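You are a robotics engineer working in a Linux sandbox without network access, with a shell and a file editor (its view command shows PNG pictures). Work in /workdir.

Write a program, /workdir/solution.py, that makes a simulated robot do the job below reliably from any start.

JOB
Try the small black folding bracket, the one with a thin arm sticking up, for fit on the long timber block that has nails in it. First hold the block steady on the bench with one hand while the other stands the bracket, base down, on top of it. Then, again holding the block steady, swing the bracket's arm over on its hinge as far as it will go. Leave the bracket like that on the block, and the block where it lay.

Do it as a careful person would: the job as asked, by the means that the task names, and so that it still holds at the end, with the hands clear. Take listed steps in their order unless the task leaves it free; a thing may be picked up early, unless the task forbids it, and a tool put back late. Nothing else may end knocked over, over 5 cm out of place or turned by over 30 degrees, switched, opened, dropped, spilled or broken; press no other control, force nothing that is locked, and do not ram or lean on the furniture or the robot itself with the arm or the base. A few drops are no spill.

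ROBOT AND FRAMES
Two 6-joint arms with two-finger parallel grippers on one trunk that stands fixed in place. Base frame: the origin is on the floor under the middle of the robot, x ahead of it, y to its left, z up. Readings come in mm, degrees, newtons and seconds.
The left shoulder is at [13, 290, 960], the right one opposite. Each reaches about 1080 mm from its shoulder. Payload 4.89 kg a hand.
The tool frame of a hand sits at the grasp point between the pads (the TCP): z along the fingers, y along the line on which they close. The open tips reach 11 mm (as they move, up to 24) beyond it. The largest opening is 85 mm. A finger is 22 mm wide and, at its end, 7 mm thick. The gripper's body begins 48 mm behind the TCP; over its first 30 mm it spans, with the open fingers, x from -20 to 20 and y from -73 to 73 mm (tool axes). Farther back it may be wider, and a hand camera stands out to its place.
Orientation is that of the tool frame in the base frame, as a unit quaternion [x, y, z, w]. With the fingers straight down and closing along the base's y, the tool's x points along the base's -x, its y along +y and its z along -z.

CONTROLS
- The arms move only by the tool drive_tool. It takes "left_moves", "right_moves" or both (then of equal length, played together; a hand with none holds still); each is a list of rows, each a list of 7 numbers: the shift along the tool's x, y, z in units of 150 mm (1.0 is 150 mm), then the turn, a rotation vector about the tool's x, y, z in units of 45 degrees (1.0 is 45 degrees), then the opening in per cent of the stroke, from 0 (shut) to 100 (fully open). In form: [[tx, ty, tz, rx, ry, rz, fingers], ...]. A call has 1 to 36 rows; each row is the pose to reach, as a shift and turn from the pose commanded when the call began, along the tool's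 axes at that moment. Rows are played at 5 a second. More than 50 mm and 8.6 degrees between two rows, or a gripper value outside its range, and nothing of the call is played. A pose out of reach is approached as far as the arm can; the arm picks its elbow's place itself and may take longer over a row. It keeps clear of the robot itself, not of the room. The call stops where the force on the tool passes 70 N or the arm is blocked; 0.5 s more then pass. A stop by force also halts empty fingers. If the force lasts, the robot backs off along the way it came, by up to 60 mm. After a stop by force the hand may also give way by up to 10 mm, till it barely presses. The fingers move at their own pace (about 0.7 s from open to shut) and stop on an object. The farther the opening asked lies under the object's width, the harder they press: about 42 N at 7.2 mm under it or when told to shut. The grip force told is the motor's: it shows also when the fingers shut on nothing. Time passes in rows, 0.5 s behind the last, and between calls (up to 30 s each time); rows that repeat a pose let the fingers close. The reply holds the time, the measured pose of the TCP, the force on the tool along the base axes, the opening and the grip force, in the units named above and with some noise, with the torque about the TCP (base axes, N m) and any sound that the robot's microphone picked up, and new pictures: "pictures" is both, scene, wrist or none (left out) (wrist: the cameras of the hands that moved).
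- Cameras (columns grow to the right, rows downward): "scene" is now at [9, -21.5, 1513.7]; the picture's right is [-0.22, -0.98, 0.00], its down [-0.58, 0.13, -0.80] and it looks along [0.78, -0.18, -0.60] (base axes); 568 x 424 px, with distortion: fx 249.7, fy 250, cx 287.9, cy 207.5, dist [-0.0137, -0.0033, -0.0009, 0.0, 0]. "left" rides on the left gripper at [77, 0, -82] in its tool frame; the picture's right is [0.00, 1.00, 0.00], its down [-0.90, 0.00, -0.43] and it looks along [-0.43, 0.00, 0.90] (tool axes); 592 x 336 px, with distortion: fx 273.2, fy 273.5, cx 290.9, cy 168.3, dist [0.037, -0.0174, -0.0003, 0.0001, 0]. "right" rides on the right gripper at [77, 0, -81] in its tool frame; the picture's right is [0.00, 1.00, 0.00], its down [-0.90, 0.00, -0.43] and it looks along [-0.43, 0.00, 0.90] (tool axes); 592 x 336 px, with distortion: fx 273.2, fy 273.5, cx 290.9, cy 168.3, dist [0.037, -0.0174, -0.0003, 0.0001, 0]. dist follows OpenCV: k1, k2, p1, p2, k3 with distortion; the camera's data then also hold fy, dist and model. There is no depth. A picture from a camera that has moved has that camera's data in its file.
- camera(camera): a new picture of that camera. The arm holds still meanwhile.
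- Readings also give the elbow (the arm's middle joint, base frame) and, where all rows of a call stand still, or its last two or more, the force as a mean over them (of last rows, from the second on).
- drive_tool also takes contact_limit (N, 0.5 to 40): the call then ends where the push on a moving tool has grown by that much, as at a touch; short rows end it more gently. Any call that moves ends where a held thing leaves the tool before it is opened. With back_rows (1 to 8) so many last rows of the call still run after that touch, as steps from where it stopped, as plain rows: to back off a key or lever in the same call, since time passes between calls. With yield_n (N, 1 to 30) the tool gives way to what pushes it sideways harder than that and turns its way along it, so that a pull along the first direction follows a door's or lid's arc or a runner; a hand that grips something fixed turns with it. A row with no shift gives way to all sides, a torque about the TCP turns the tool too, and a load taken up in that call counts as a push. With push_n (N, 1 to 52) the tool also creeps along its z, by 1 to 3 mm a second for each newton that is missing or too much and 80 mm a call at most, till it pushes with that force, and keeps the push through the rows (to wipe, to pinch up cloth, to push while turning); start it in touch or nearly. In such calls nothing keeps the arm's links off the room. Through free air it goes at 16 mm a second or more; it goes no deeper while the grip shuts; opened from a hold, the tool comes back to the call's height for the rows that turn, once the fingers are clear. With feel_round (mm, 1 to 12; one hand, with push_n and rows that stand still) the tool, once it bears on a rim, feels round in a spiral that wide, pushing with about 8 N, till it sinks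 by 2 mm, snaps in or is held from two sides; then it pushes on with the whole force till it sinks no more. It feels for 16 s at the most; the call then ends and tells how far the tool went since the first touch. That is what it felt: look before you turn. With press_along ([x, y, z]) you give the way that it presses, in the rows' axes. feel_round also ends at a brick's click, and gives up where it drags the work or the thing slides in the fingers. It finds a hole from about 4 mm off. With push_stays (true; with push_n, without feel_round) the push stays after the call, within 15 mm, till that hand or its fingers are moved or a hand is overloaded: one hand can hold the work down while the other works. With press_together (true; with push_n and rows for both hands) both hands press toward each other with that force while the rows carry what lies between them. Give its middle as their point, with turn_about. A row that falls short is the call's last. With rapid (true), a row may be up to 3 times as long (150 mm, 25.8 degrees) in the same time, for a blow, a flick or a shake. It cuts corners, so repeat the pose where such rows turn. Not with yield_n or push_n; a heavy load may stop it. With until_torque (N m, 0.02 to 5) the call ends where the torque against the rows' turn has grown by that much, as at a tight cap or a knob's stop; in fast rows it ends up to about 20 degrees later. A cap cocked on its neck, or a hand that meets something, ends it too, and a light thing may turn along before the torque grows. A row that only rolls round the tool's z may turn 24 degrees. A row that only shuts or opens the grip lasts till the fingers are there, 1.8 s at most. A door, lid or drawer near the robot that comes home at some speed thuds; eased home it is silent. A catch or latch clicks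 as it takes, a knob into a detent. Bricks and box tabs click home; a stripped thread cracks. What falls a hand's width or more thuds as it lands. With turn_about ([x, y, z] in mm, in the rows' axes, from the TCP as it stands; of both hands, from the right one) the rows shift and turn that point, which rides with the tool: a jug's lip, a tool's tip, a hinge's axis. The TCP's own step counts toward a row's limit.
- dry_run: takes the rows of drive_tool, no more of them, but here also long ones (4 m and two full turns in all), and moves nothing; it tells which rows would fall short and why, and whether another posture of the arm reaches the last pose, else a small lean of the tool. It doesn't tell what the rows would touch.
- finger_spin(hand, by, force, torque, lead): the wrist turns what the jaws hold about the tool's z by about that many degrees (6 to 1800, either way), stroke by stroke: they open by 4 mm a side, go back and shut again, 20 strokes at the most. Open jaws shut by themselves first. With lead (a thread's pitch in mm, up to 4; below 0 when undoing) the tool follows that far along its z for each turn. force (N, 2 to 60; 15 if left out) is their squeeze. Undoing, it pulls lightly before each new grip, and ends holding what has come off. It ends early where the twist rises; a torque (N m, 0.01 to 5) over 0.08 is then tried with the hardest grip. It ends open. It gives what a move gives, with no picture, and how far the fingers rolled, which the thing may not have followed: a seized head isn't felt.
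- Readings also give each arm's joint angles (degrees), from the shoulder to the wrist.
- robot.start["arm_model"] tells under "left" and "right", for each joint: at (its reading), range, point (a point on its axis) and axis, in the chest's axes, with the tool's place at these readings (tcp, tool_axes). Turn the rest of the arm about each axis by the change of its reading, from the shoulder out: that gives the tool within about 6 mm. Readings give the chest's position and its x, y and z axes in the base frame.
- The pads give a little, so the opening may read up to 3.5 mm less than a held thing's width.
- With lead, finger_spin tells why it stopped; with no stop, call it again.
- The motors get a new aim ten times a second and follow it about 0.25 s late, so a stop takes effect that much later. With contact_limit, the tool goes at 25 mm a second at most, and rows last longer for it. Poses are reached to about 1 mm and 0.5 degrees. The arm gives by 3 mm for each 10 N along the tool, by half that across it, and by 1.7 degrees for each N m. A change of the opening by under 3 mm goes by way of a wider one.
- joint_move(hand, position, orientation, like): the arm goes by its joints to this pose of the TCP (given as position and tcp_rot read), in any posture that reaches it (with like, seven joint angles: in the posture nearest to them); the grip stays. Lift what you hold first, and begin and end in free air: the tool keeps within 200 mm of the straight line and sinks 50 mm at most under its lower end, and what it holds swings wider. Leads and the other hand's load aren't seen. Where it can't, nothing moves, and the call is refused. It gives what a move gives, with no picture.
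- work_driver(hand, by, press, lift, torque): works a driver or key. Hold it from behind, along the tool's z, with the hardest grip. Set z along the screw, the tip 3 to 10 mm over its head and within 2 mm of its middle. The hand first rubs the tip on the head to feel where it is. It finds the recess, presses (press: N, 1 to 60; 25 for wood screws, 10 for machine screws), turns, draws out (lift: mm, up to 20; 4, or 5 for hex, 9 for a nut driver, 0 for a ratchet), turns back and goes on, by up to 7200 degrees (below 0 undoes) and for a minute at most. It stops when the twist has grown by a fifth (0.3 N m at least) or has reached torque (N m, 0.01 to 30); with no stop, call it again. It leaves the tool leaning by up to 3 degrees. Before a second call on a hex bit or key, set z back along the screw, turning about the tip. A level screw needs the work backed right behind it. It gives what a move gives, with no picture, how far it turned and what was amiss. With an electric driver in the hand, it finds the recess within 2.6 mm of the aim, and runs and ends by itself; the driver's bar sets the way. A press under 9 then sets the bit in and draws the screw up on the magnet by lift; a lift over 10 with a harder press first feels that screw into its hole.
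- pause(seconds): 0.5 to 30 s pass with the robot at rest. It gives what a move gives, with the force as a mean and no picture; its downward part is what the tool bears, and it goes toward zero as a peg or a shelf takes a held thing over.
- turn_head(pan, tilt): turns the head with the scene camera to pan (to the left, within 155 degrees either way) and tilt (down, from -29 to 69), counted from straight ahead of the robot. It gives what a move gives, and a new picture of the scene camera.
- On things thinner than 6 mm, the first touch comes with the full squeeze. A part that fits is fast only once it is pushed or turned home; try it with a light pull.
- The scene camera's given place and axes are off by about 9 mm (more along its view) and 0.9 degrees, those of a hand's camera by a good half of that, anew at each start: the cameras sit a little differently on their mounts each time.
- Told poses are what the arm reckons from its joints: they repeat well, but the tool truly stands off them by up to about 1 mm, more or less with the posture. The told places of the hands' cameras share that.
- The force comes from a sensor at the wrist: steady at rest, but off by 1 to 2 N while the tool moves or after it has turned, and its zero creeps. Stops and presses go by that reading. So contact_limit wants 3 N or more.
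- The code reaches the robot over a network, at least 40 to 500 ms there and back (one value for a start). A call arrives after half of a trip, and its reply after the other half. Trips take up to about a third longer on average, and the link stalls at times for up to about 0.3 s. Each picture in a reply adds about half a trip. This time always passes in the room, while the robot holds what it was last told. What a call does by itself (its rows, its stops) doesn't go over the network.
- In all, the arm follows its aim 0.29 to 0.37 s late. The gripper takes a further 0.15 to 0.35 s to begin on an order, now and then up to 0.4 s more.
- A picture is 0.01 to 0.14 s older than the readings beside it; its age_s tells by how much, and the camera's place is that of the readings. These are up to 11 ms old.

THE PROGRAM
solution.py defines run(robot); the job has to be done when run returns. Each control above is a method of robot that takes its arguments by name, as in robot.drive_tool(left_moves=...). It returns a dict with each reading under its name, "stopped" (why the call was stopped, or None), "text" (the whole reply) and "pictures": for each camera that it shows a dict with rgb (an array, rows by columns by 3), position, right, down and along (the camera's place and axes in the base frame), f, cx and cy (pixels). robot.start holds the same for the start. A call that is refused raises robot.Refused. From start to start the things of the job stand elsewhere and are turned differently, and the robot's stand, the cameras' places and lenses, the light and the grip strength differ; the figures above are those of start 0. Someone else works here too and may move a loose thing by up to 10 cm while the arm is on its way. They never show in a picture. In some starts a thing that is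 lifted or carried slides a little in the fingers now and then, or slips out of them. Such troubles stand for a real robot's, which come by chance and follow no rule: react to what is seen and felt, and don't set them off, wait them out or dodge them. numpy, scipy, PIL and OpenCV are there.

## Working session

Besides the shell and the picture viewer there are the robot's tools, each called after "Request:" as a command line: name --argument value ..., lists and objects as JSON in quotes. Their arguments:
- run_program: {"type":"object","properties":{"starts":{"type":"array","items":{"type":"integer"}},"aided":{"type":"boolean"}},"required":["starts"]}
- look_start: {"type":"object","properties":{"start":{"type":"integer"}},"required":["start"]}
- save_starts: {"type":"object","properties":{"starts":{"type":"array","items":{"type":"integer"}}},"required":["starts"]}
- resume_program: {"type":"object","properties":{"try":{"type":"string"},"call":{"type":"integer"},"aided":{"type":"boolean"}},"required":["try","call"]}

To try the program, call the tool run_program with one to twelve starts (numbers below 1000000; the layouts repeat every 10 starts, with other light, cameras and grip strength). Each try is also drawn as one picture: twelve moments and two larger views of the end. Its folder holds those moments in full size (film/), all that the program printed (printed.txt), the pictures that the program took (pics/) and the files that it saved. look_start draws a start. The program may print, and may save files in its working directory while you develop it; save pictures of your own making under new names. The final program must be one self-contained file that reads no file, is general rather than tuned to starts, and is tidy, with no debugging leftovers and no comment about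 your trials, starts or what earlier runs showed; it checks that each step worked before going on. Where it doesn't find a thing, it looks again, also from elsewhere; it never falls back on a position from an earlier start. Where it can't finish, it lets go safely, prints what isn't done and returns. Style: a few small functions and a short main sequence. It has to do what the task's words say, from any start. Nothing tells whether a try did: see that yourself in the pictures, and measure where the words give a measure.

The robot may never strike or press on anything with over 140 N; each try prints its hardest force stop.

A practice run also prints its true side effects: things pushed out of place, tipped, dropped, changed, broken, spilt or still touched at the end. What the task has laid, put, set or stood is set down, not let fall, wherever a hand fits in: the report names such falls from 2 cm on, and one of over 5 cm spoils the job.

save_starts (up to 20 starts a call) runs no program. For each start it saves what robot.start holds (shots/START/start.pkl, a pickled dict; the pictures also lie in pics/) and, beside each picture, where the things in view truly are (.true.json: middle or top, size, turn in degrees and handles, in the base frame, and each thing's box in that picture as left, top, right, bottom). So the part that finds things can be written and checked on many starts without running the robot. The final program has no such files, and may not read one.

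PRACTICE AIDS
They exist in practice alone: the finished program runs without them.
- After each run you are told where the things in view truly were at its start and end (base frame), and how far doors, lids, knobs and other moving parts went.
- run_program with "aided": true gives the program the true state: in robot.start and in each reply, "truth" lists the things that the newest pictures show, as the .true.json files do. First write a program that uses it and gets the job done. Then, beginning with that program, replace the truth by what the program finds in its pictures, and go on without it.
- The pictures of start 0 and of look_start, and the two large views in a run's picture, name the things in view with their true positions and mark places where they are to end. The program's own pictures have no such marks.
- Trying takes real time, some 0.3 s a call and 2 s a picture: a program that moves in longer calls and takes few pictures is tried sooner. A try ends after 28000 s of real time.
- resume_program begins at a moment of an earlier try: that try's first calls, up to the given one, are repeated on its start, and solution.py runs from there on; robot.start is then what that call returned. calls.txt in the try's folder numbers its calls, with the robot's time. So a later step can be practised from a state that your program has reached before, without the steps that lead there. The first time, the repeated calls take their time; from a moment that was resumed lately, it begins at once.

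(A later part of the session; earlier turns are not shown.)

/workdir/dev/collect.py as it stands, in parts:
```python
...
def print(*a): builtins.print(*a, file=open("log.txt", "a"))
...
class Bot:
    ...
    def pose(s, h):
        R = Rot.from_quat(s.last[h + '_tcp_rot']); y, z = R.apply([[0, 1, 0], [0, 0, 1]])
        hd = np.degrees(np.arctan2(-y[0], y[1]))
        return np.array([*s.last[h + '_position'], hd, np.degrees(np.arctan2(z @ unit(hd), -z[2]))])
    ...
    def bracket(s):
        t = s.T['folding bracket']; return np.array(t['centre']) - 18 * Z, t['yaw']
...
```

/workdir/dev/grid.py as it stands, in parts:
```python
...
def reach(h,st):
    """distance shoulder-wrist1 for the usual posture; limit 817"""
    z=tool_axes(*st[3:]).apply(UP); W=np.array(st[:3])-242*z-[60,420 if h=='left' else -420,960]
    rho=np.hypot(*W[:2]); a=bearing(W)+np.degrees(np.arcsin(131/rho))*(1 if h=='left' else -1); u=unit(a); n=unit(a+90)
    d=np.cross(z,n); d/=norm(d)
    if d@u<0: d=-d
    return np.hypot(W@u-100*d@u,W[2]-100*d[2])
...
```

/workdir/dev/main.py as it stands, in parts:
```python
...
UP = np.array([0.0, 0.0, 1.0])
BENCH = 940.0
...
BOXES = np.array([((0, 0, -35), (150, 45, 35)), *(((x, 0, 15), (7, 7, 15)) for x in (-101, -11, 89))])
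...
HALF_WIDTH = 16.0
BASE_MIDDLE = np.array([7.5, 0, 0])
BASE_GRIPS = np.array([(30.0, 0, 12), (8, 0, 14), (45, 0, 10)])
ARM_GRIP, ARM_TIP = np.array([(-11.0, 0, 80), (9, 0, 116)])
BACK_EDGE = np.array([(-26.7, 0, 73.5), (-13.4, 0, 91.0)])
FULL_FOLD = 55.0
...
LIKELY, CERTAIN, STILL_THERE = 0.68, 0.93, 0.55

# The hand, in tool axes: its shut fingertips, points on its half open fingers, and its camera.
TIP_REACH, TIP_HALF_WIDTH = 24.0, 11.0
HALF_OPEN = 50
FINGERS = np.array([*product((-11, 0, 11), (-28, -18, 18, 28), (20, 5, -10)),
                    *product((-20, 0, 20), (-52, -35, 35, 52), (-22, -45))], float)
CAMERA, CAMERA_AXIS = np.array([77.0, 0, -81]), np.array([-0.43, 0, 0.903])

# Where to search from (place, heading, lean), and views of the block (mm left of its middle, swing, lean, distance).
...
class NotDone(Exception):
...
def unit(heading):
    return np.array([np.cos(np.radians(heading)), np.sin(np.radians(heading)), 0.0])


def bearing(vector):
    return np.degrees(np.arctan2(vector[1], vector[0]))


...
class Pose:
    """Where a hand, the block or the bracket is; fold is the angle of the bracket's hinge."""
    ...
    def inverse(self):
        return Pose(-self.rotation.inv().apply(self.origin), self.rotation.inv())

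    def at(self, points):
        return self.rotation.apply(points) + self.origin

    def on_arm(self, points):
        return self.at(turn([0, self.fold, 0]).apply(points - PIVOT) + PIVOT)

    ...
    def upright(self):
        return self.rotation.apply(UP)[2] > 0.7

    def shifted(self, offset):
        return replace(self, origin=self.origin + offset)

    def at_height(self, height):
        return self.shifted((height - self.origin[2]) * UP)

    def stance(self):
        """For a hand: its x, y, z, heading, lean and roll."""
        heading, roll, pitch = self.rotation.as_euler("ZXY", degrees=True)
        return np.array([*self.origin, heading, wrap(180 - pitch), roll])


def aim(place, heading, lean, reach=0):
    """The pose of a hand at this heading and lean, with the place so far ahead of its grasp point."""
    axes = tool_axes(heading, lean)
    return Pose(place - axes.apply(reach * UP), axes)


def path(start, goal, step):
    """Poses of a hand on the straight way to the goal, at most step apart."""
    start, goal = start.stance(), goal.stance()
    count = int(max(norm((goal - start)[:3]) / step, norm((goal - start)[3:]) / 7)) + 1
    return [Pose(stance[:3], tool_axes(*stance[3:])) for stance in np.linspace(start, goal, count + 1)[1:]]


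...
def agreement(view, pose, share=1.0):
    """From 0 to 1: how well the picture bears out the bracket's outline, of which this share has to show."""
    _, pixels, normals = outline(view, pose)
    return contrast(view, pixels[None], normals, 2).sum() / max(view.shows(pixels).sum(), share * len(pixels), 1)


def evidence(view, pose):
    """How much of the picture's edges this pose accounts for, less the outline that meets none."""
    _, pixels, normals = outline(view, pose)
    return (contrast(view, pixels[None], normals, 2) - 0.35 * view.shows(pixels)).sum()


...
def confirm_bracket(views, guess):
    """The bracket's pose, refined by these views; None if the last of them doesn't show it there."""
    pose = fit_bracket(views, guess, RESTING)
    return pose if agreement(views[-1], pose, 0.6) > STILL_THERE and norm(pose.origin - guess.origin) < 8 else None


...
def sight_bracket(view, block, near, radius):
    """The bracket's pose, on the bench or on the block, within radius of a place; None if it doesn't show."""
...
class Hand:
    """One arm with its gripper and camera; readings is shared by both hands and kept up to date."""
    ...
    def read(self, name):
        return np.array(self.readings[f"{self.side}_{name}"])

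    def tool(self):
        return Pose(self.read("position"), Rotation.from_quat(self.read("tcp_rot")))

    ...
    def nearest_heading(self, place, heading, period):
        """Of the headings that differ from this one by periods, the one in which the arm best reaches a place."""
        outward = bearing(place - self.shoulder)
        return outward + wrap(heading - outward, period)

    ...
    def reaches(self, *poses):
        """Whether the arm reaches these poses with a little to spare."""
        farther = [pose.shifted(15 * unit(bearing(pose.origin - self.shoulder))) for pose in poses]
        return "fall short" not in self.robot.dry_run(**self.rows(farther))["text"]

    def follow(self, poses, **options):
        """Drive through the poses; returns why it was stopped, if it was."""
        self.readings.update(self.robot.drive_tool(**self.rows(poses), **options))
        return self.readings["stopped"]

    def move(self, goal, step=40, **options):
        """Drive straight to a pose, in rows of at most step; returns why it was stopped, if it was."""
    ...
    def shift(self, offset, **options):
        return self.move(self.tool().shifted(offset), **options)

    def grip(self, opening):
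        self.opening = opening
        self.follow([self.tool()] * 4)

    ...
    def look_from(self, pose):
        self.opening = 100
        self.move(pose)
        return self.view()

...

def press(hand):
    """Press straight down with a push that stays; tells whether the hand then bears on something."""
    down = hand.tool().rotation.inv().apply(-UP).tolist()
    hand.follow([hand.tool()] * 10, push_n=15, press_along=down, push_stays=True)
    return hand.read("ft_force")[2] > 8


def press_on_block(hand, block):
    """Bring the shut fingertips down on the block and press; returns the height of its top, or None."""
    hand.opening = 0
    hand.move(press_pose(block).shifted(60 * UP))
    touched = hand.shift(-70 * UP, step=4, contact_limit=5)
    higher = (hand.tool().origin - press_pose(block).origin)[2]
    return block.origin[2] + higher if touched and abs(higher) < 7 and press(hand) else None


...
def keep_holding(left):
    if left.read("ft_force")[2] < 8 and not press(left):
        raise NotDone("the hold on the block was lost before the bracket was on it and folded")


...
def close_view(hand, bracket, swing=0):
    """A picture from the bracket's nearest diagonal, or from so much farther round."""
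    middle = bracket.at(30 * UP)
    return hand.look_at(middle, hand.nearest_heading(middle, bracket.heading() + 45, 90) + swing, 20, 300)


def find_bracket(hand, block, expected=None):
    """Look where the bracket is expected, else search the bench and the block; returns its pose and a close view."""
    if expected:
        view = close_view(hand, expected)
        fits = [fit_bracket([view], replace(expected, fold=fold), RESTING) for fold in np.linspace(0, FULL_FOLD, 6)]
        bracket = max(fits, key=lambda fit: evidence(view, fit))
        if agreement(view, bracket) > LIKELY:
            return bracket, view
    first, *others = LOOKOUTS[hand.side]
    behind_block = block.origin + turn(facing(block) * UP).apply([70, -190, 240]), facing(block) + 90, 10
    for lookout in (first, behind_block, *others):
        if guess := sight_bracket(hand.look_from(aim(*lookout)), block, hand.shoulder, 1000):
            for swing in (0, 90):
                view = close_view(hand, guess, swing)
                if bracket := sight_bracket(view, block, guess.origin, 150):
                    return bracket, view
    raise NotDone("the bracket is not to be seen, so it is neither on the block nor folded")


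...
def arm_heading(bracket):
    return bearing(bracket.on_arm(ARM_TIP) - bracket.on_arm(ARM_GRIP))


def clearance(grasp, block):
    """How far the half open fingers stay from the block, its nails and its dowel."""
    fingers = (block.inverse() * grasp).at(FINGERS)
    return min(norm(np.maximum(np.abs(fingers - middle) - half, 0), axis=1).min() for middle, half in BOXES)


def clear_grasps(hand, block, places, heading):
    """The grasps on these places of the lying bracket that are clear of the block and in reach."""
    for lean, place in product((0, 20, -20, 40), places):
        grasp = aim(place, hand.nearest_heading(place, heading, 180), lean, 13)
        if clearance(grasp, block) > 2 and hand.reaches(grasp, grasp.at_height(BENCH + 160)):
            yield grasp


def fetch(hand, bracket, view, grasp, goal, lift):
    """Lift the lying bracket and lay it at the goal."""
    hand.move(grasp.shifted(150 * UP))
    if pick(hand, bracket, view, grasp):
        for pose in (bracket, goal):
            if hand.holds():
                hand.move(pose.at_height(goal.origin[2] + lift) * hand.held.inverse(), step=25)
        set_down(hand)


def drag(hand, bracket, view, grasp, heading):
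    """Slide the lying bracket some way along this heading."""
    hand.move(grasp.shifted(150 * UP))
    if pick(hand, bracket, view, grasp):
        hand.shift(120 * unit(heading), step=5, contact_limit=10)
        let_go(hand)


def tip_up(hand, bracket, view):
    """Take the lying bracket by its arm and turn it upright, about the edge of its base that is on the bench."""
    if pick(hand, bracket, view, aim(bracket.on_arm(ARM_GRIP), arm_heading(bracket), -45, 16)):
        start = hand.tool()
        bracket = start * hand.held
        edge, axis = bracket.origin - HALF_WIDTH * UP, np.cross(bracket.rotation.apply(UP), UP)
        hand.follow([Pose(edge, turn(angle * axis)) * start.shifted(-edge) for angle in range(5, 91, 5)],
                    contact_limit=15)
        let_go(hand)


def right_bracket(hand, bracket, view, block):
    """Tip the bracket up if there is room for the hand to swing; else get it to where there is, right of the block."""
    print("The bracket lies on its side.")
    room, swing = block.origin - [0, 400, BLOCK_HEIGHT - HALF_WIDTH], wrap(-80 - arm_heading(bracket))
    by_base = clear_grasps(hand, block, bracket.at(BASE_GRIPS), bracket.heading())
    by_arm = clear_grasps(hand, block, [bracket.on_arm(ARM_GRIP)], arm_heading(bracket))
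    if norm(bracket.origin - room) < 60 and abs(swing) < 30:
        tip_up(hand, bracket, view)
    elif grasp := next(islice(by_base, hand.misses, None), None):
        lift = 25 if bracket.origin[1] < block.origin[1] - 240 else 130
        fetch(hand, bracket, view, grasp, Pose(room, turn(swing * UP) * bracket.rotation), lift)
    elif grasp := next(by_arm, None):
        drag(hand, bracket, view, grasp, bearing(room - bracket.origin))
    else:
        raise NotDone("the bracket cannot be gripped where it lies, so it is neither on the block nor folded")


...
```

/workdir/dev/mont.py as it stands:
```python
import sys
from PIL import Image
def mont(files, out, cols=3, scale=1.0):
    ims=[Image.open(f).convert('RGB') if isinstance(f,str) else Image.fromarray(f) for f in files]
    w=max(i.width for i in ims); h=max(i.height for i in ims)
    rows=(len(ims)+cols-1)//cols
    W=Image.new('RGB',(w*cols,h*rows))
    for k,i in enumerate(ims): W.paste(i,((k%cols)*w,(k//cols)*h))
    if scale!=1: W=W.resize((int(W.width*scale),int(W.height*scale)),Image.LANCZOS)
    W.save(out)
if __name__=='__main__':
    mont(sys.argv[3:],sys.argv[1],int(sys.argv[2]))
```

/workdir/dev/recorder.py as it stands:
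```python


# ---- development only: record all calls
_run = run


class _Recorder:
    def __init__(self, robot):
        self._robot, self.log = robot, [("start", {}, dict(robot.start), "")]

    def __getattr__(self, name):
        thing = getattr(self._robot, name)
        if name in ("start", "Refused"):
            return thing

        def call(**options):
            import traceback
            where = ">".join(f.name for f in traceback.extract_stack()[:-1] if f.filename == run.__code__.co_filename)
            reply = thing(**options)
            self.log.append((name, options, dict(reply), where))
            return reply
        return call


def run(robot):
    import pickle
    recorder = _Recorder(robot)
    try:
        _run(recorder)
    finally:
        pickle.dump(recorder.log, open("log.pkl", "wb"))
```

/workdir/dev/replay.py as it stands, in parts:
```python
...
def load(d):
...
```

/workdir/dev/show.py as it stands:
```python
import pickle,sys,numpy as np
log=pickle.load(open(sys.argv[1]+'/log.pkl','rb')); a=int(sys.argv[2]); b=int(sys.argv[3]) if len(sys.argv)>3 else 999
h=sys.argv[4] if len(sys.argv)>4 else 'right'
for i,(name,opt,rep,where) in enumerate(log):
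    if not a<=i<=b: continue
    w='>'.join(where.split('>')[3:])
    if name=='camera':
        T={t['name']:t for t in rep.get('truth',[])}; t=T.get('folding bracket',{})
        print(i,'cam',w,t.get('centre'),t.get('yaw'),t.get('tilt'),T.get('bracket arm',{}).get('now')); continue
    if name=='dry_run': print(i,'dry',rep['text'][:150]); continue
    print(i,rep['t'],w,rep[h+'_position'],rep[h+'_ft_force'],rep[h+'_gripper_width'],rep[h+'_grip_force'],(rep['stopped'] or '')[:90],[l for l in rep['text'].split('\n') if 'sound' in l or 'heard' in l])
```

```bash
cd /workdir; cat > /tmp/b.py <<'E'
import sys,glob; sys.path.insert(0,'/workdir/dev')
from replay import *
V,block=load('025_start101')
print(block.origin,block.heading())
k=max(V); v=V[k]
b=sight_bracket(v,block,np.array([807,-57,956.]),150)
print(b.origin,b.heading(),b.fold,b.upright(),arm_heading(b))
class H:
    shoulder=np.array([13,-290,960]); nearest_heading=Hand.nearest_heading
h=H()
for name,places,heading in (('base',b.at(BASE_GRIPS),b.heading()),('arm',[b.on_arm(ARM_GRIP)],arm_heading(b))):
  for lean,place in product((0,20,-20,40),places):
    g=aim(place,h.nearest_heading(place,heading,180),lean,13)
    print(name,lean,np.round(g.stance()),round(clearance(g,block),1))
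from PIL import Image
Image.fromarray(np.hstack([V[j].rgb.astype(np.uint8) for j in sorted(V)[-2:]])).save('/workdir/m1.png')
E
python3 /tmp/b.py
```

```text
[ 718.99295584   84.56914721 1010.03286376] -94.44065516002259
[793.38793479 -47.10160028 955.58733412] -124.89282611629282 2.899910462544109 False -66.84734241235493
base 0 [786. -79. 969.  55.   0.   0.] 0.0
base 0 [800. -62. 969.  55.   0.   0.] 0.0
base 0 [776. -90. 969.  55.   0.   0.] 0.0
base 20 [784. -82. 968.  55.  20.   0.] 0.0
base 20 [798. -65. 968.  55.  20.   0.] 0.0
base 20 [773. -93. 968.  55.  20.   0.] 0.0
base -20 [789. -75. 968.  55. -20.   0.] 0.0
base -20 [803. -58. 968.  55. -20.   0.] 0.0
base -20 [778. -86. 968.  55. -20.   0.] 0.0
base 40 [781. -85. 966.  55.  40.   0.] 0.0
base 40 [796. -69. 966.  55.  40.   0.] 0.0
base 40 [771. -97. 966.  55.  40.   0.] 0.0
arm 0 [862. -85. 969. -67.   0.   0.] 57.6
arm 20 [861. -81. 968. -67.  20.   0.] 47.1
arm -20 [864. -90. 968. -67. -20.   0.] 67.2
arm 40 [859. -78. 966. -67.  40.   0.] 40.6
```

```bash
cd /workdir; cp dev/main.py dev/main_v4.py; python3 - <<'E'
p='/workdir/dev/main.py'; s=open(p).read()
def rep(a,b):
    global s
    assert s.count(a)==1,a
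    s=s.replace(a,b)
rep('''agreement(views[-1], pose, 0.6) > STILL_THERE and norm(pose.origin - guess.origin) < 8 else None''',
    '''agreement(views[-1], pose, 0.15) > STILL_THERE and norm(pose.origin - guess.origin) < 8 else None''')
rep('''        if guess := sight_bracket(hand.look_from(aim(*lookout)), block, hand.shoulder, 1000):
            for swing in (0, 90):
                view = close_view(hand, guess, swing)
                if bracket := sight_bracket(view, block, guess.origin, 150):
                    return bracket, view
''','''        far = hand.look_from(aim(*lookout))
        if guess := sight_bracket(far, block, hand.shoulder, 1000):
            for swing in (0, 90):
                view = close_view(hand, guess, swing)
                if bracket := sight_bracket(view, block, guess.origin, 150):
                    fits = bracket, confirm_bracket([far, view], guess) or bracket
                    return max(fits, key=lambda fit: evidence(far, fit) + evidence(view, fit)), view
''')
rep('''# The hand, in tool axes: its shut fingertips, points on its half open fingers, and its camera.
TIP_REACH, TIP_HALF_WIDTH = 24.0, 11.0
HALF_OPEN = 50
FINGERS = np.array([*product((-11, 0, 11), (-28, -18, 18, 28), (20, 5, -10)),
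                    *product((-20, 0, 20), (-52, -35, 35, 52), (-22, -45))], float)
CAMERA, CAMERA_AXIS = np.array([77.0, 0, -81]), np.array([-0.43, 0, 0.903])
''','''# The hand, in tool axes: its shut fingertips, its camera, and points on its half open fingers and that camera.
TIP_REACH, TIP_HALF_WIDTH = 24.0, 11.0
CAMERA, CAMERA_AXIS = np.array([77.0, 0, -81]), np.array([-0.43, 0, 0.903])
HALF_OPEN = 50
HAND = np.array([*product((-11, 0, 11), (-28, -18, 18, 28), (20, 5, -10)),
                 *product((-20, 0, 20), (-52, -35, 35, 52), (-22, -45)),
                 *product((60, 72, 84, 96), (-21, -7, 7, 21), (-75,))], float)
''')
rep('''BASE_GRIPS = np.array([(30.0, 0, 12), (8, 0, 14), (45, 0, 10)])
''','''BASE_GRIPS = np.array([(30.0, 0, 12), (8, 0, 14), (45, 0, 10)])
WALL_SPOTS = np.array([(-25.0, 0, 20), (0, 0, 16), (25, 0, 12)])
''')
a=s.index('def clearance('); b=s.index('def fetch(')
s=s[:a]+'''def clearance(pose, block):
    """How far a hand in this pose stays from the block, its nails and its dowel."""
    points = (block.inverse() * pose).at(HAND)
    return min((np.abs(points - middle) - half).max(1).min() for middle, half in BOXES)


def base_grasps(hand, bracket, block):
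    """The grasps on the base of the lying bracket that are clear of the block and in reach."""
    for lean, place in product((0, 20, -20, 40), bracket.at(BASE_GRIPS)):
        grasp = aim(place, hand.nearest_heading(place, bracket.heading(), 180), lean, 13)
        if clearance(grasp, block) > 2 and hand.reaches(grasp, grasp.at_height(BENCH + 160)):
            yield grasp


'''+s[b:]
a=s.index('def drag('); b=s.index('def tip_up(')
s=s[:a]+'''def drag(hand, bracket, block, goal):
    """Press the shut fingertips on the lying bracket and slide it some way towards the goal."""
    poses = [aim(spot + HALF_WIDTH * UP, bearing(spot - hand.shoulder) + swing, lean, TIP_REACH)
             for spot, swing, lean in product(bracket.at(WALL_SPOTS), (0, 45, -45, 80), (0, 15, 30))]
    poses.sort(key=lambda pose: -clearance(pose, block))
    touch = next((pose for pose in poses if hand.reaches(pose, pose.shifted(80 * UP))), None)
    if not touch:
        raise NotDone("the bracket lies out of reach, so it is neither on the block nor folded")
    hand.opening, hand.misses = 0, 0
    hand.move(touch.shifted(80 * UP))
    hand.move(touch.shifted(-8 * UP), step=4, contact_limit=6)
    hand.shift(120 * unit(bearing(goal - touch.origin)), step=5, contact_limit=12)
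    hand.shift(100 * UP)


'''+s[b:]
rep('''    by_base = clear_grasps(hand, block, bracket.at(BASE_GRIPS), bracket.heading())
    by_arm = clear_grasps(hand, block, [bracket.on_arm(ARM_GRIP)], arm_heading(bracket))
''','')
rep('next(islice(by_base, hand.misses, None), None)','next(islice(base_grasps(hand, bracket, block), hand.misses, None), None)')
rep('''    elif grasp := next(by_arm, None):
        drag(hand, bracket, view, grasp, bearing(room - bracket.origin))
    else:
        raise NotDone("the bracket cannot be gripped where it lies, so it is neither on the block nor folded")
''','''    else:
        drag(hand, bracket, block, room)
''')
open(p,'w').write(s)
E
cat dev/build.sh; cat dev/tipper.py; sed -i 's/,\.6)/,.15)/g' dev/moved.py; timeout 550 python3 dev/moved.py
```

```text
# usage: build.sh [harness [seed]]
cd /workdir; cat dev/main.py > solution.py
if [ -n "$1" ]; then echo "SEED = ${2:-0}" >> solution.py; cat dev/$1.py >> solution.py; fi
cat dev/recorder.py >> solution.py


# ---- development only: lay the bracket on its side first
_stand_bracket = stand_bracket


def stand_bracket(left, right, block):
    rng = np.random.default_rng(int(abs(right.robot.start["right_position"][0] * 10)) + SEED)
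    bracket, view = find_bracket(right, block)
    if bracket.upright() and pick(right, bracket, view, aim(bracket.on_arm(ARM_GRIP), right.nearest_heading(bracket.origin, bracket.heading(), 180), 10, 5)):
        share = rng.uniform(0, 1)
        place = bracket.origin * share + (1 - share) * (block.origin - 270 * unit(facing(block) + 90))
        place[2] = bracket.origin[2] + 35
        swing = rng.uniform(-60, 90) - right.tool().stance()[3]
        goal = Pose(place, turn((bracket.heading() + swing) * UP) * turn([rng.choice([-42, 42]), 0, 0]))
        right.shift(35 * UP)
        right.move(goal * right.held.inverse())
        set_down(right)
    return _stand_bracket(left, right, block)
0 26 [[0.84, 0.93, 0.97, 0.97], [0.77, 0.96, 0.99, 0.99], [0.41, 0.98, 1.83, 2.13], [0.33, 0.57, 1.64, 2.36]] accepted 26.0
10 78 [[0.05, 0.13, 0.7, 0.75], [0.08, 0.31, 0.96, 0.99], [0.05, 0.68, 4.66, 6.66], [0.25, 5.82, 10.21, 11.9]] accepted 6.0
20 78 [[0.04, 0.12, 0.6, 0.69], [0.09, 0.21, 0.81, 0.99], [0.01, 0.65, 4.54, 6.16], [0.51, 5.49, 14.39, 21.64]] accepted 4.0
30 78 [[0.03, 0.11, 0.26, 0.57], [0.07, 0.16, 0.55, 0.97], [0.04, 0.62, 1.79, 5.05], [0.5, 5.27, 15.2, 29.85]] accepted 0.0
50 78 [[0.01, 0.05, 0.17, 0.52], [0.01, 0.09, 0.29, 0.79], [0.04, 0.44, 0.92, 3.16], [0.0, 4.25, 14.18, 30.8]] accepted 0.0
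80 78 [[0.01, 0.04, 0.17, 0.28], [0.01, 0.04, 0.34, 0.48], [0.02, 0.43, 0.84, 2.05], [0.0, 3.47, 9.0, 33.84]] accepted 0.0
```

```bash
cd /workdir; diff dev/main_v4.py dev/main.py | head -130; python3 -c "import sys; sys.path.insert(0,'dev'); import main"; ps aux | grep -c "[m]oved.py"
```

```text
39a40
> WALL_SPOTS = np.array([(-25.0, 0, 20), (0, 0, 16), (25, 0, 12)])
51c52
< # The hand, in tool axes: its shut fingertips, points on its half open fingers, and its camera.
---
> # The hand, in tool axes: its shut fingertips, its camera, and points on its half open fingers and that camera.
53,55d53
< HALF_OPEN = 50
< FINGERS = np.array([*product((-11, 0, 11), (-28, -18, 18, 28), (20, 5, -10)),
<                     *product((-20, 0, 20), (-52, -35, 35, 52), (-22, -45))], float)
56a55,58
> HALF_OPEN = 50
> HAND = np.array([*product((-11, 0, 11), (-28, -18, 18, 28), (20, 5, -10)),
>                  *product((-20, 0, 20), (-52, -35, 35, 52), (-22, -45)),
>                  *product((60, 72, 84, 96), (-21, -7, 7, 21), (-75,))], float)
357c359
<     return pose if agreement(views[-1], pose, 0.6) > STILL_THERE and norm(pose.origin - guess.origin) < 8 else None
---
>     return pose if agreement(views[-1], pose, 0.15) > STILL_THERE and norm(pose.origin - guess.origin) < 8 else None
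552c554,555
<         if guess := sight_bracket(hand.look_from(aim(*lookout)), block, hand.shoulder, 1000):
---
>         far = hand.look_from(aim(*lookout))
>         if guess := sight_bracket(far, block, hand.shoulder, 1000):
556c559,560
<                     return bracket, view
---
>                     fits = bracket, confirm_bracket([far, view], guess) or bracket
>                     return max(fits, key=lambda fit: evidence(far, fit) + evidence(view, fit)), view
594,597c598,601
< def clearance(grasp, block):
<     """How far the half open fingers stay from the block, its nails and its dowel."""
<     fingers = (block.inverse() * grasp).at(FINGERS)
<     return min(norm(np.maximum(np.abs(fingers - middle) - half, 0), axis=1).min() for middle, half in BOXES)
---
> def clearance(pose, block):
>     """How far a hand in this pose stays from the block, its nails and its dowel."""
>     points = (block.inverse() * pose).at(HAND)
>     return min((np.abs(points - middle) - half).max(1).min() for middle, half in BOXES)
600,603c604,607
< def clear_grasps(hand, block, places, heading):
<     """The grasps on these places of the lying bracket that are clear of the block and in reach."""
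<     for lean, place in product((0, 20, -20, 40), places):
<         grasp = aim(place, hand.nearest_heading(place, heading, 180), lean, 13)
---
> def base_grasps(hand, bracket, block):
>     """The grasps on the base of the lying bracket that are clear of the block and in reach."""
>     for lean, place in product((0, 20, -20, 40), bracket.at(BASE_GRIPS)):
>         grasp = aim(place, hand.nearest_heading(place, bracket.heading(), 180), lean, 13)
618,623c622,634
< def drag(hand, bracket, view, grasp, heading):
<     """Slide the lying bracket some way along this heading."""
<     hand.move(grasp.shifted(150 * UP))
<     if pick(hand, bracket, view, grasp):
<         hand.shift(120 * unit(heading), step=5, contact_limit=10)
<         let_go(hand)
---
> def drag(hand, bracket, block, goal):
>     """Press the shut fingertips on the lying bracket and slide it some way towards the goal."""
>     poses = [aim(spot + HALF_WIDTH * UP, bearing(spot - hand.shoulder) + swing, lean, TIP_REACH)
>              for spot, swing, lean in product(bracket.at(WALL_SPOTS), (0, 45, -45, 80), (0, 15, 30))]
>     poses.sort(key=lambda pose: -clearance(pose, block))
>     touch = next((pose for pose in poses if hand.reaches(pose, pose.shifted(80 * UP))), None)
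>     if not touch:
>         raise NotDone("the bracket lies out of reach, so it is neither on the block nor folded")
>     hand.opening, hand.misses = 0, 0
>     hand.move(touch.shifted(80 * UP))
>     hand.move(touch.shifted(-8 * UP), step=4, contact_limit=6)
>     hand.shift(120 * unit(bearing(goal - touch.origin)), step=5, contact_limit=12)
>     hand.shift(100 * UP)
641,642d651
<     by_base = clear_grasps(hand, block, bracket.at(BASE_GRIPS), bracket.heading())
<     by_arm = clear_grasps(hand, block, [bracket.on_arm(ARM_GRIP)], arm_heading(bracket))
645c654
<     elif grasp := next(islice(by_base, hand.misses, None), None):
---
>     elif grasp := next(islice(base_grasps(hand, bracket, block), hand.misses, None), None):
648,649d656
<     elif grasp := next(by_arm, None):
<         drag(hand, bracket, view, grasp, bearing(room - bracket.origin))
651c658
<         raise NotDone("the bracket cannot be gripped where it lies, so it is neither on the block nor folded")
---
>         drag(hand, bracket, block, room)
0
```

```bash
cd /workdir; sh dev/build.sh dropper 1; tail -5 solution.py
```

```text
    recorder = _Recorder(robot)
    try:
        _run(recorder)
    finally:
        pickle.dump(recorder.log, open("log.pkl", "wb"))
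```

Request:
run_program --starts '[101,106,108]' --aided true

```text
start 101: the program ran to its end; ended at 1680 s after 274 calls; force stops 0; side effects: fold bracket tipped; fold bracket was dropped, not set down; picture: runs/026_start101/film.png
truly, at the start (base frame, mm): timber block middle [719.0, 83.0, 975.0], turned -94.0 degrees; folding bracket middle [806.0, -144.0, 958.0], turned -116.0 degrees; bracket arm middle [815.0, -124.0, 995.0], turned to 0.0 degrees (shut 0.0, open 55.0); beech dowel middle [720.0, 93.0, 1010.0], slid to 0.0 (shut 0.0, open 25.0); started nail middle [727.0, 183.0, 1017.0], slid to 0.0 (shut 0.0, open 28.0); rusty nail middle [712.0, -7.0, 998.0], slid to 0.0 (shut 0.0, open 30.0)
truly, at the end (base frame, mm): timber block middle [719.0, 83.0, 975.0], turned -95.0 degrees; folding bracket middle [814.0, -55.0, 956.0], turned -133.0 degrees; bracket arm middle [854.0, -65.0, 956.0], turned to 3.2 degrees (shut 0.0, open 55.0); started nail middle [727.0, 183.0, 1017.0], slid to 0.0 (shut 0.0, open 28.0); beech dowel middle [720.0, 93.0, 1010.0], slid to 0.0 (shut 0.0, open 25.0); broad plastic scraper middle [926.0, 248.0, 942.0], turned -87.0 degrees; orange flat screwdriver middle [930.0, 48.0, 953.0], turned -86.0 degrees; shaft handwheel middle [1050.0, 97.0, 1019.0], turned to -0.0 degrees (shut 0.0, open 360.0)
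truly, parts that move: bracket arm turns from 0 (shut) to 55 (open) degrees: 0 at the start, 0 to 3.2 on the way, 3.2 at the end; beech dowel slides from 0 (shut) to 25 (open) mm: 0 at the start, 0 to 0 on the way, 0 at the end; started nail slides from 0 (shut) to 28 (open) mm: 0 at the start, 0 to 0 on the way, 0 at the end; rusty nail slides from 0 (shut) to 30 (open) mm: 0 at the start, 0 to 0 on the way, 0 at the end; shaft handwheel turns from 0 (shut) to 360 (open) degrees: -0 at the start, -0 to -0 on the way, -0 at the end; gearbox cover slides from -1 (shut) to 1 (open) mm: 0 at the start, 0 to 0 on the way, 0 at the end; hex cover bolt turns from 0 (shut) to 180 (open) degrees: 0 at the start, 0 to 0 on the way, 0 at the end; socket cap screw turns from 0 (shut) to 360 (open) degrees: 0 at the start, 0 to 0 on the way, 0 at the end
harness: dropping 2 rows before the end of 9
The bracket lies on its side.
The bracket lies on its side.
The bracket lies on its side.
The bracket lies on its side.
The bracket lies on its side.
The bracket lies on its side.
The bracket lies on its side.
The bracket lies on its side.
The bracket lies on its side.
The bracket lies on its side.
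The bracket lies on its side.
The bracket lies on its side.
The bracket lies on its side.
The bracket lies on its side.
The bracket lies on its side.
The bracket lies on its side.
The bracket lies on its side.
The bracket lies on its side.
The bracket lies on its side.
Not done: the bracket does not stand on the block and is not folded

start 106: the program ran to its end; ended at 176 s after 66 calls; force stops 0; side effects: none; picture: runs/026_start106/film.png
truly, at the start (base frame, mm): timber block middle [666.0, 222.0, 975.0], turned -65.0 degrees; folding bracket middle [633.0, -78.0, 958.0], turned 131.0 degrees; bracket arm middle [648.0, -94.0, 995.0], turned to 0.0 degrees (shut 0.0, open 55.0); started nail middle [623.0, 312.0, 1017.0], slid to 0.0 (shut 0.0, open 28.0); beech dowel middle [662.0, 231.0, 1010.0], slid to 0.0 (shut 0.0, open 25.0); broad plastic scraper middle [826.0, 247.0, 942.0], turned -87.0 degrees
truly, at the end (base frame, mm): timber block middle [666.0, 222.0, 975.0], turned -65.0 degrees; folding bracket middle [685.0, 194.0, 1028.0], turned -109.0 degrees; bracket arm middle [685.0, 195.0, 1035.0], turned to 55.0 degrees (shut 0.0, open 55.0); started nail middle [623.0, 312.0, 1017.0], slid to 0.0 (shut 0.0, open 28.0); beech dowel middle [662.0, 231.0, 1010.0], slid to 0.0 (shut 0.0, open 25.0); rusty nail middle [705.0, 141.0, 998.0], slid to -0.0 (shut 0.0, open 30.0); broad plastic scraper middle [826.0, 247.0, 942.0], turned -87.0 degrees; orange flat screwdriver middle [830.0, 48.0, 953.0], turned -86.0 degrees; shaft handwheel middle [950.0, 97.0, 1019.0], turned to -0.0 degrees (shut 0.0, open 360.0); socket cap screw middle [898.0, -246.0, 1037.0], turned to 0.0 degrees (shut 0.0, open 360.0)
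truly, parts that move: bracket arm turns from 0 (shut) to 55 (open) degrees: 0 at the start, 0 to 55 on the way, 55 at the end; started nail slides from 0 (shut) to 28 (open) mm: 0 at the start, 0 to 0 on the way, 0 at the end; beech dowel slides from 0 (shut) to 25 (open) mm: 0 at the start, 0 to 0 on the way, 0 at the end; rusty nail slides from 0 (shut) to 30 (open) mm: 0 at the start, 0 to 0 on the way, -0 at the end; socket cap screw turns from 0 (shut) to 360 (open) degrees: 0 at the start, 0 to 0 on the way, 0 at the end; shaft handwheel turns from 0 (shut) to 360 (open) degrees: -0 at the start, -0 to -0 on the way, -0 at the end; gearbox cover slides from -1 (shut) to 1 (open) mm: 0 at the start, 0 to 0 on the way, 0 at the end; hex cover bolt turns from 0 (shut) to 180 (open) degrees: 0 at the start, 0 to 0 on the way, 0 at the end
harness: dropping 3 rows before the end of 18

start 108: the program ran to its end; ended at 239 s after 107 calls; force stops 0; side effects: none; picture: runs/026_start108/film.png
truly, at the start (base frame, mm): timber block middle [701.0, 261.0, 975.0], turned 62.0 degrees; folding bracket middle [636.0, -355.0, 958.0], turned -87.0 degrees; bracket arm middle [635.0, -333.0, 995.0], turned to 0.0 degrees (shut 0.0, open 55.0); started nail middle [653.0, 173.0, 1017.0], slid to 0.0 (shut 0.0, open 28.0); beech dowel middle [696.0, 252.0, 1010.0], slid to 0.0 (shut 0.0, open 25.0)
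truly, at the end (base frame, mm): timber block middle [701.0, 261.0, 975.0], turned 61.0 degrees; folding bracket middle [666.0, 211.0, 1028.0], turned 16.0 degrees; bracket arm middle [665.0, 210.0, 1035.0], turned to 55.0 degrees (shut 0.0, open 55.0); rusty nail middle [744.0, 340.0, 998.0], slid to 0.0 (shut 0.0, open 30.0); beech dowel middle [697.0, 253.0, 1010.0], slid to 0.0 (shut 0.0, open 25.0); started nail middle [654.0, 174.0, 1017.0], slid to -0.0 (shut 0.0, open 28.0); broad plastic scraper middle [876.0, 198.0, 942.0], turned -87.0 degrees; microfibre cloth middle [1003.0, 447.0, 943.0], its own corners [[837.0, 616.0, 944.0], [835.0, 293.0, 943.0], [1158.0, 284.0, 944.0], [1160.0, 608.0, 943.0]], 100% lying open; orange flat screwdriver middle [880.0, -2.0, 953.0], turned -86.0 degrees; shaft handwheel middle [1000.0, 47.0, 1019.0], turned to -0.0 degrees (shut 0.0, open 360.0)
truly, parts that move: bracket arm turns from 0 (shut) to 55 (open) degrees: 0 at the start, 0 to 55 on the way, 55 at the end; started nail slides from 0 (shut) to 28 (open) mm: 0 at the start, 0 to 0 on the way, -0 at the end; beech dowel slides from 0 (shut) to 25 (open) mm: 0 at the start, 0 to 0 on the way, 0 at the end; rusty nail slides from 0 (shut) to 30 (open) mm: 0 at the start, 0 to 0 on the way, 0 at the end; shaft handwheel turns from 0 (shut) to 360 (open) degrees: -0 at the start, -0 to -0 on the way, -0 at the end; socket cap screw turns from 0 (shut) to 360 (open) degrees: 0 at the start, 0 to 0 on the way, 0 at the end; hex cover bolt turns from 0 (shut) to 180 (open) degrees: 0 at the start, 0 to 0 on the way, 0 at the end; gearbox cover slides from -1 (shut) to 1 (open) mm: 0 at the start, 0 to 0 on the way, 0 at the end
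harness: dropping 4 rows before the end of 22
The bracket lies on its side.
The bracket lies on its side.
The bracket slipped out of the fingers.
```

```bash
cd /workdir; python3 dev/show.py runs/026_start101 34 66 right | cut -c1-200; python3 - <<'E'
import pickle,sys
sys.path.insert(0,'/workdir/dev')
from main import *
log=pickle.load(open('/workdir/runs/026_start101/log.pkl','rb'))
for i,(n,o,r,w) in enumerate(log[:70]):
    if n=='drive_tool' and 'drag' in w: print(i,np.round(Pose(np.array(r['right_position']),Rotation.from_quat(r['right_tcp_rot'])).stance(),1),r['stopped'])
E
```

```text
34 74.4 find_bracket>look_from>move>follow [560.8, -210.4, 1330.2] [0.0, 4.2, -1.4] 85.3 0.1  []
35 cam find_bracket>look_from>view [814.0, -55.0, 956.0] -133.0 90 3.2
36 107.9 find_bracket>close_view>look_at>look_from>move>follow [708.2, -70.4, 1113.8] [-0.3, 3.9, -1.5] 85.3 0.0  []
37 cam find_bracket>close_view>look_at>look_from>view [814.0, -55.0, 956.0] -133.0 90 3.2
38 dry right hand would fall short: row 1, 2 (row 1: joint 3 at its end (1 is at the shoulder); short by 39.0 mm and 12.0 degrees; no clear posture reaches t
39 dry right hand would fall short: row 2 (row 2: joint 3 at its end (1 is at the shoulder); short by 71.0 mm and 0.0 degrees; no clear posture reaches the l
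40 dry right hand would fall short: row 2 (row 2: joint 3 at its end (1 is at the shoulder); short by 71.0 mm and 0.0 degrees; no clear posture reaches the l
41 dry every row is in reach
42 144.8 right_bracket>drag>move>follow [835.4, -49.4, 1072.7] [-0.3, -1.3, 0.5] 0.0 19.4  []
43 150.1 right_bracket>drag>move>follow [834.8, -49.5, 999.0] [0.2, -0.4, 0.3] 0.0 14.3 stopped in row 22 (right hand): the force on the tool changed by as much as was asked; the []
44 156.1 right_bracket>drag>shift>move>follow [785.9, -158.8, 999.0] [-0.5, 0.5, 0.6] 0.0 19.2  []
45 157.9 right_bracket>drag>shift>move>follow [786.5, -159.3, 1098.6] [-0.5, -0.1, -0.6] 0.0 19.6  []
46 162.1 find_bracket>look_from>move>follow [559.5, -209.7, 1330.0] [-1.5, 5.3, -2.5] 85.3 0.0  []
47 cam find_bracket>look_from>view [814.0, -55.0, 956.0] -133.0 90 3.2
48 195.7 find_bracket>close_view>look_at>look_from>move>follow [708.5, -67.4, 1116.0] [-1.2, 5.3, -2.0] 85.3 0.1  []
49 cam find_bracket>close_view>look_at>look_from>view [814.0, -55.0, 956.0] -133.0 90 3.2
50 dry right hand would fall short: row 1, 2 (row 1: joint 3 at its end (1 is at the shoulder); short by 39.0 mm and 12.0 degrees; no clear posture reaches t
51 dry right hand would fall short: row 2 (row 2: joint 3 at its end (1 is at the shoulder); short by 71.0 mm and 0.0 degrees; no clear posture reaches the l
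52 dry right hand would fall short: row 2 (row 2: joint 3 at its end (1 is at the shoulder); short by 71.0 mm and 0.0 degrees; no clear posture reaches the l
53 dry every row is in reach
54 232.8 right_bracket>drag>move>follow [834.9, -49.6, 1073.1] [-0.6, 0.6, 0.2] 0.0 14.2  []
55 238.1 right_bracket>drag>move>follow [834.9, -49.0, 999.1] [0.5, 0.0, 0.3] 0.0 13.7 stopped in row 22 (right hand): the force on the tool changed by as much as was asked; the []
56 244.1 right_bracket>drag>shift>move>follow [788.8, -154.5, 998.6] [0.1, 0.1, 0.5] 0.0 13.9  []
57 245.4 right_bracket>drag>shift>move>follow [786.7, -159.1, 999.3] [-0.3, -0.2, -0.2] 0.0 14.4  []
58 247.2 right_bracket>drag>shift>move>follow [786.6, -159.1, 1099.6] [-0.3, 0.2, -0.9] 0.0 13.7  []
59 251.4 find_bracket>look_from>move>follow [560.1, -211.7, 1329.6] [-1.4, 5.5, -2.4] 85.3 0.0  []
60 cam find_bracket>look_from>view [814.0, -55.0, 956.0] -133.0 90 3.2
61 284.8 find_bracket>close_view>look_at>look_from>move>follow [710.4, -68.3, 1115.9] [-1.9, 5.1, -1.8] 85.3 0.0  []
62 cam find_bracket>close_view>look_at>look_from>view [814.0, -55.0, 956.0] -133.0 90 3.2
63 dry right hand would fall short: row 1, 2 (row 1: joint 3 at its end (1 is at the shoulder); short by 39.0 mm and 13.0 degrees; no clear posture reaches t
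64 dry right hand would fall short: row 2 (row 2: joint 3 at its end (1 is at the shoulder); short by 71.0 mm and 0.0 degrees; no clear posture reaches the l
65 dry right hand would fall short: row 2 (row 2: joint 3 at its end (1 is at the shoulder); short by 71.0 mm and 0.0 degrees; no clear posture reaches the l
66 dry every row is in reach
42 [ 8.3540e+02 -4.9400e+01  1.0727e+03  9.7300e+01  3.0100e+01 -2.0000e-01] None
43 [ 8.348e+02 -4.950e+01  9.990e+02  9.720e+01  2.990e+01 -1.000e-01] stopped in row 22 (right hand): the force on the tool changed by as much as was asked; the commanded pose now lies on the row's line, as far along as the tool got
44 [ 7.859e+02 -1.588e+02  9.990e+02  9.730e+01  2.990e+01 -1.000e-01] None
45 [ 7.8650e+02 -1.5930e+02  1.0986e+03  9.7100e+01  2.9800e+01  2.0000e-01] None
54 [ 8.3490e+02 -4.9600e+01  1.0731e+03  9.7200e+01  2.9900e+01 -3.0000e-01] None
55 [ 8.349e+02 -4.900e+01  9.991e+02  9.720e+01  3.000e+01 -2.000e-01] stopped in row 22 (right hand): the force on the tool changed by as much as was asked; the commanded pose now lies on the row's line, as far along as the tool got
56 [ 7.888e+02 -1.545e+02  9.986e+02  9.720e+01  3.000e+01 -2.000e-01] None
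57 [ 7.867e+02 -1.591e+02  9.993e+02  9.720e+01  3.000e+01 -2.000e-01] None
58 [ 7.8660e+02 -1.5910e+02  1.0996e+03  9.7100e+01  2.9800e+01  1.0000e-01] None
67 [ 8.3550e+02 -5.0200e+01  1.0731e+03  9.7300e+01  2.9800e+01 -3.0000e-01] None
68 [ 8.353e+02 -4.960e+01  9.992e+02  9.710e+01  3.030e+01  3.000e-01] stopped in row 22 (right hand): the force on the tool changed by as much as was asked; the commanded pose now lies on the row's line, as far along as the tool got
69 [ 7.885e+02 -1.548e+02  9.990e+02  9.720e+01  3.030e+01  2.000e-01] None
```

View /workdir/runs/026_start101/film.png

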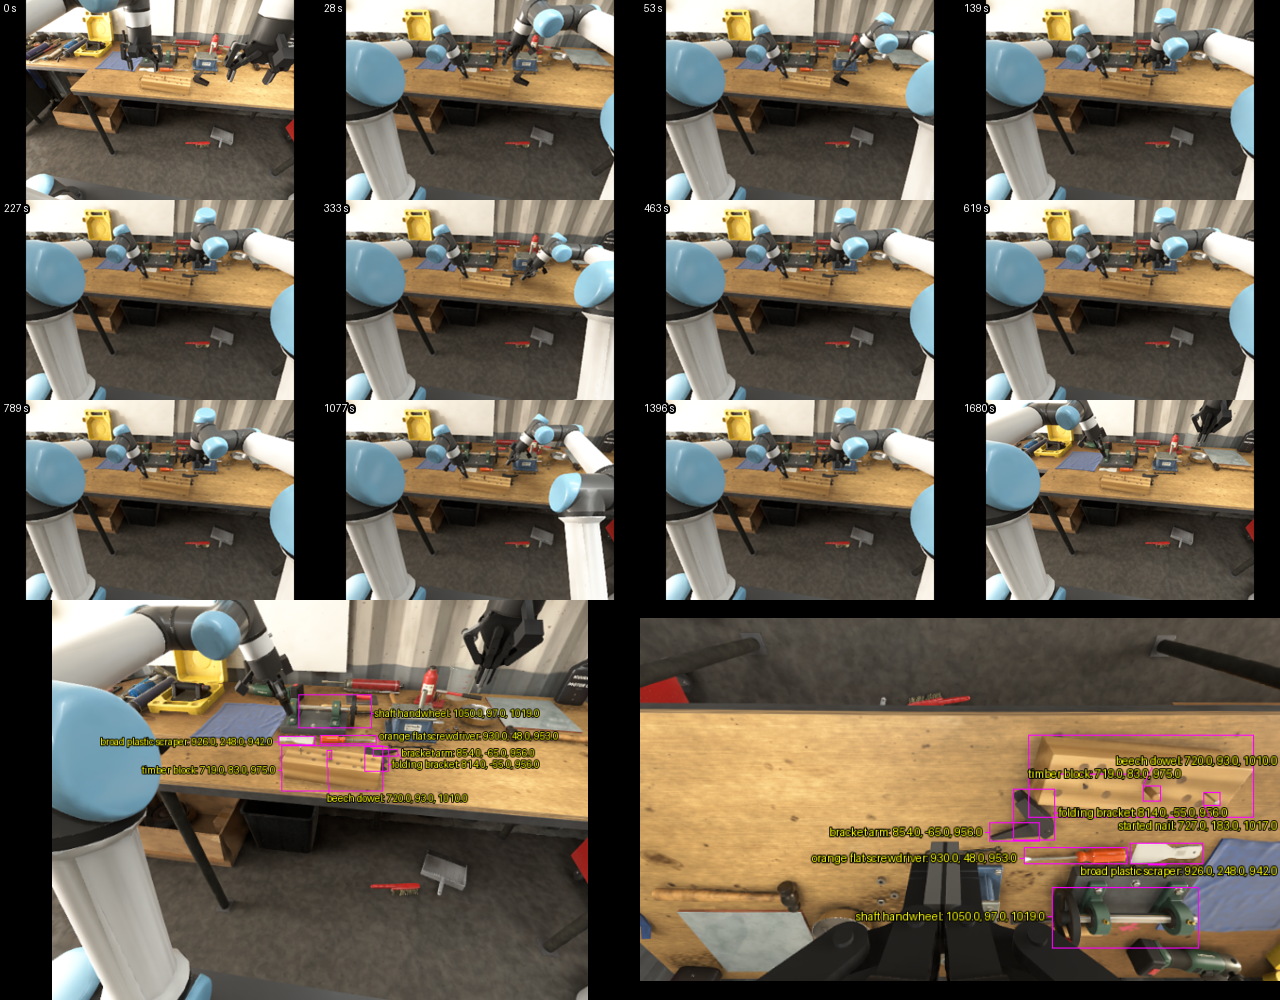

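```bash
cd /workdir; python3 - <<'E'
p='/workdir/dev/main.py'; s=open(p).read()
def rep(a,b):
    global s
    assert s.count(a)==1,a
    s=s.replace(a,b)
rep('''    def grip(self, opening):
''','''    def press(self, force, poses=(), **options):
        """Press straight down with this force, and keep it up through the poses."""
        down = self.tool().rotation.inv().apply(-UP).tolist()
        self.follow([self.tool()] * 10 + list(poses), push_n=force, press_along=down, **options)

    def grip(self, opening):
''')
rep('''def press(hand):
    """Press straight down with a push that stays; tells whether the hand then bears on something."""
    down = hand.tool().rotation.inv().apply(-UP).tolist()
    hand.follow([hand.tool()] * 10, push_n=15, press_along=down, push_stays=True)
''','''def hold_down(hand):
    """Press down with a push that stays; tells whether the hand then bears on something."""
    hand.press(15, push_stays=True)
''')
rep('abs(higher) < 7 and press(hand)','abs(higher) < 7 and hold_down(hand)')
rep('and not press(left)','and not hold_down(left)')
rep('''    hand.move(touch.shifted(-8 * UP), step=4, contact_limit=6)
    hand.shift(120 * unit(bearing(goal - touch.origin)), step=5, contact_limit=12)
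    hand.shift(100 * UP)
''','''    if hand.move(touch.shifted(-8 * UP), step=4, contact_limit=5):
        farther = hand.tool().shifted(120 * unit(bearing(goal - touch.origin)))
        hand.press(8, path(hand.tool(), farther, 6), contact_limit=20)
    hand.shift(100 * UP)
''')
open(p,'w').write(s)
E
sh dev/build.sh; sed -n 30,36p runs/026_start101/calls.txt | cut -c1-200
```

```text
30 64.1 s camera
31 67.7 s drive_tool
32 70.3 s drive_tool
33 71.8 s drive_tool
34 74.4 s drive_tool
35 74.9 s camera
36 107.9 s drive_tool
```

Request:
resume_program --try "026_start101" --call 34 --aided true

```text
start 101: the program ran to its end; ended at 385 s after 91 calls; force stops 0; side effects: none; picture: runs/027_start101/film.png
truly, at the start (base frame, mm): timber block middle [719.0, 83.0, 975.0], turned -94.0 degrees; folding bracket middle [806.0, -144.0, 958.0], turned -116.0 degrees; bracket arm middle [815.0, -124.0, 995.0], turned to 0.0 degrees (shut 0.0, open 55.0); beech dowel middle [720.0, 93.0, 1010.0], slid to 0.0 (shut 0.0, open 25.0); started nail middle [727.0, 183.0, 1017.0], slid to 0.0 (shut 0.0, open 28.0); rusty nail middle [712.0, -7.0, 998.0], slid to 0.0 (shut 0.0, open 30.0)
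truly, at the end (base frame, mm): timber block middle [719.0, 83.0, 975.0], turned -95.0 degrees; folding bracket middle [721.0, 47.0, 1028.0], turned -139.0 degrees; bracket arm middle [721.0, 47.0, 1035.0], turned to 55.0 degrees (shut 0.0, open 55.0); started nail middle [727.0, 183.0, 1017.0], slid to 0.0 (shut 0.0, open 28.0); beech dowel middle [720.0, 93.0, 1010.0], slid to 0.0 (shut 0.0, open 25.0); broad plastic scraper middle [926.0, 248.0, 942.0], turned -87.0 degrees; orange flat screwdriver middle [930.0, 48.0, 953.0], turned -86.0 degrees; shaft handwheel middle [1050.0, 97.0, 1019.0], turned to -0.0 degrees (shut 0.0, open 360.0)
truly, parts that move: bracket arm turns from 0 (shut) to 55 (open) degrees: 0 at the start, 0 to 55 on the way, 55 at the end; beech dowel slides from 0 (shut) to 25 (open) mm: 0 at the start, 0 to 0 on the way, 0 at the end; started nail slides from 0 (shut) to 28 (open) mm: 0 at the start, 0 to 0 on the way, 0 at the end; rusty nail slides from 0 (shut) to 30 (open) mm: 0 at the start, 0 to 0 on the way, 0 at the end; shaft handwheel turns from 0 (shut) to 360 (open) degrees: -0 at the start, -0 to -0 on the way, -0 at the end; gearbox cover slides from -1 (shut) to 1 (open) mm: 0 at the start, 0 to 0 on the way, 0 at the end; filler pipe turns from 0 (shut) to 180 (open) degrees: 0 at the start, 0 to 0 on the way, 0 at the end; hex cover bolt turns from 0 (shut) to 180 (open) degrees: 0 at the start, 0 to 0 on the way, 0 at the end
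The bracket lies on its side.
The bracket lies on its side.
The bracket lies on its side.
```

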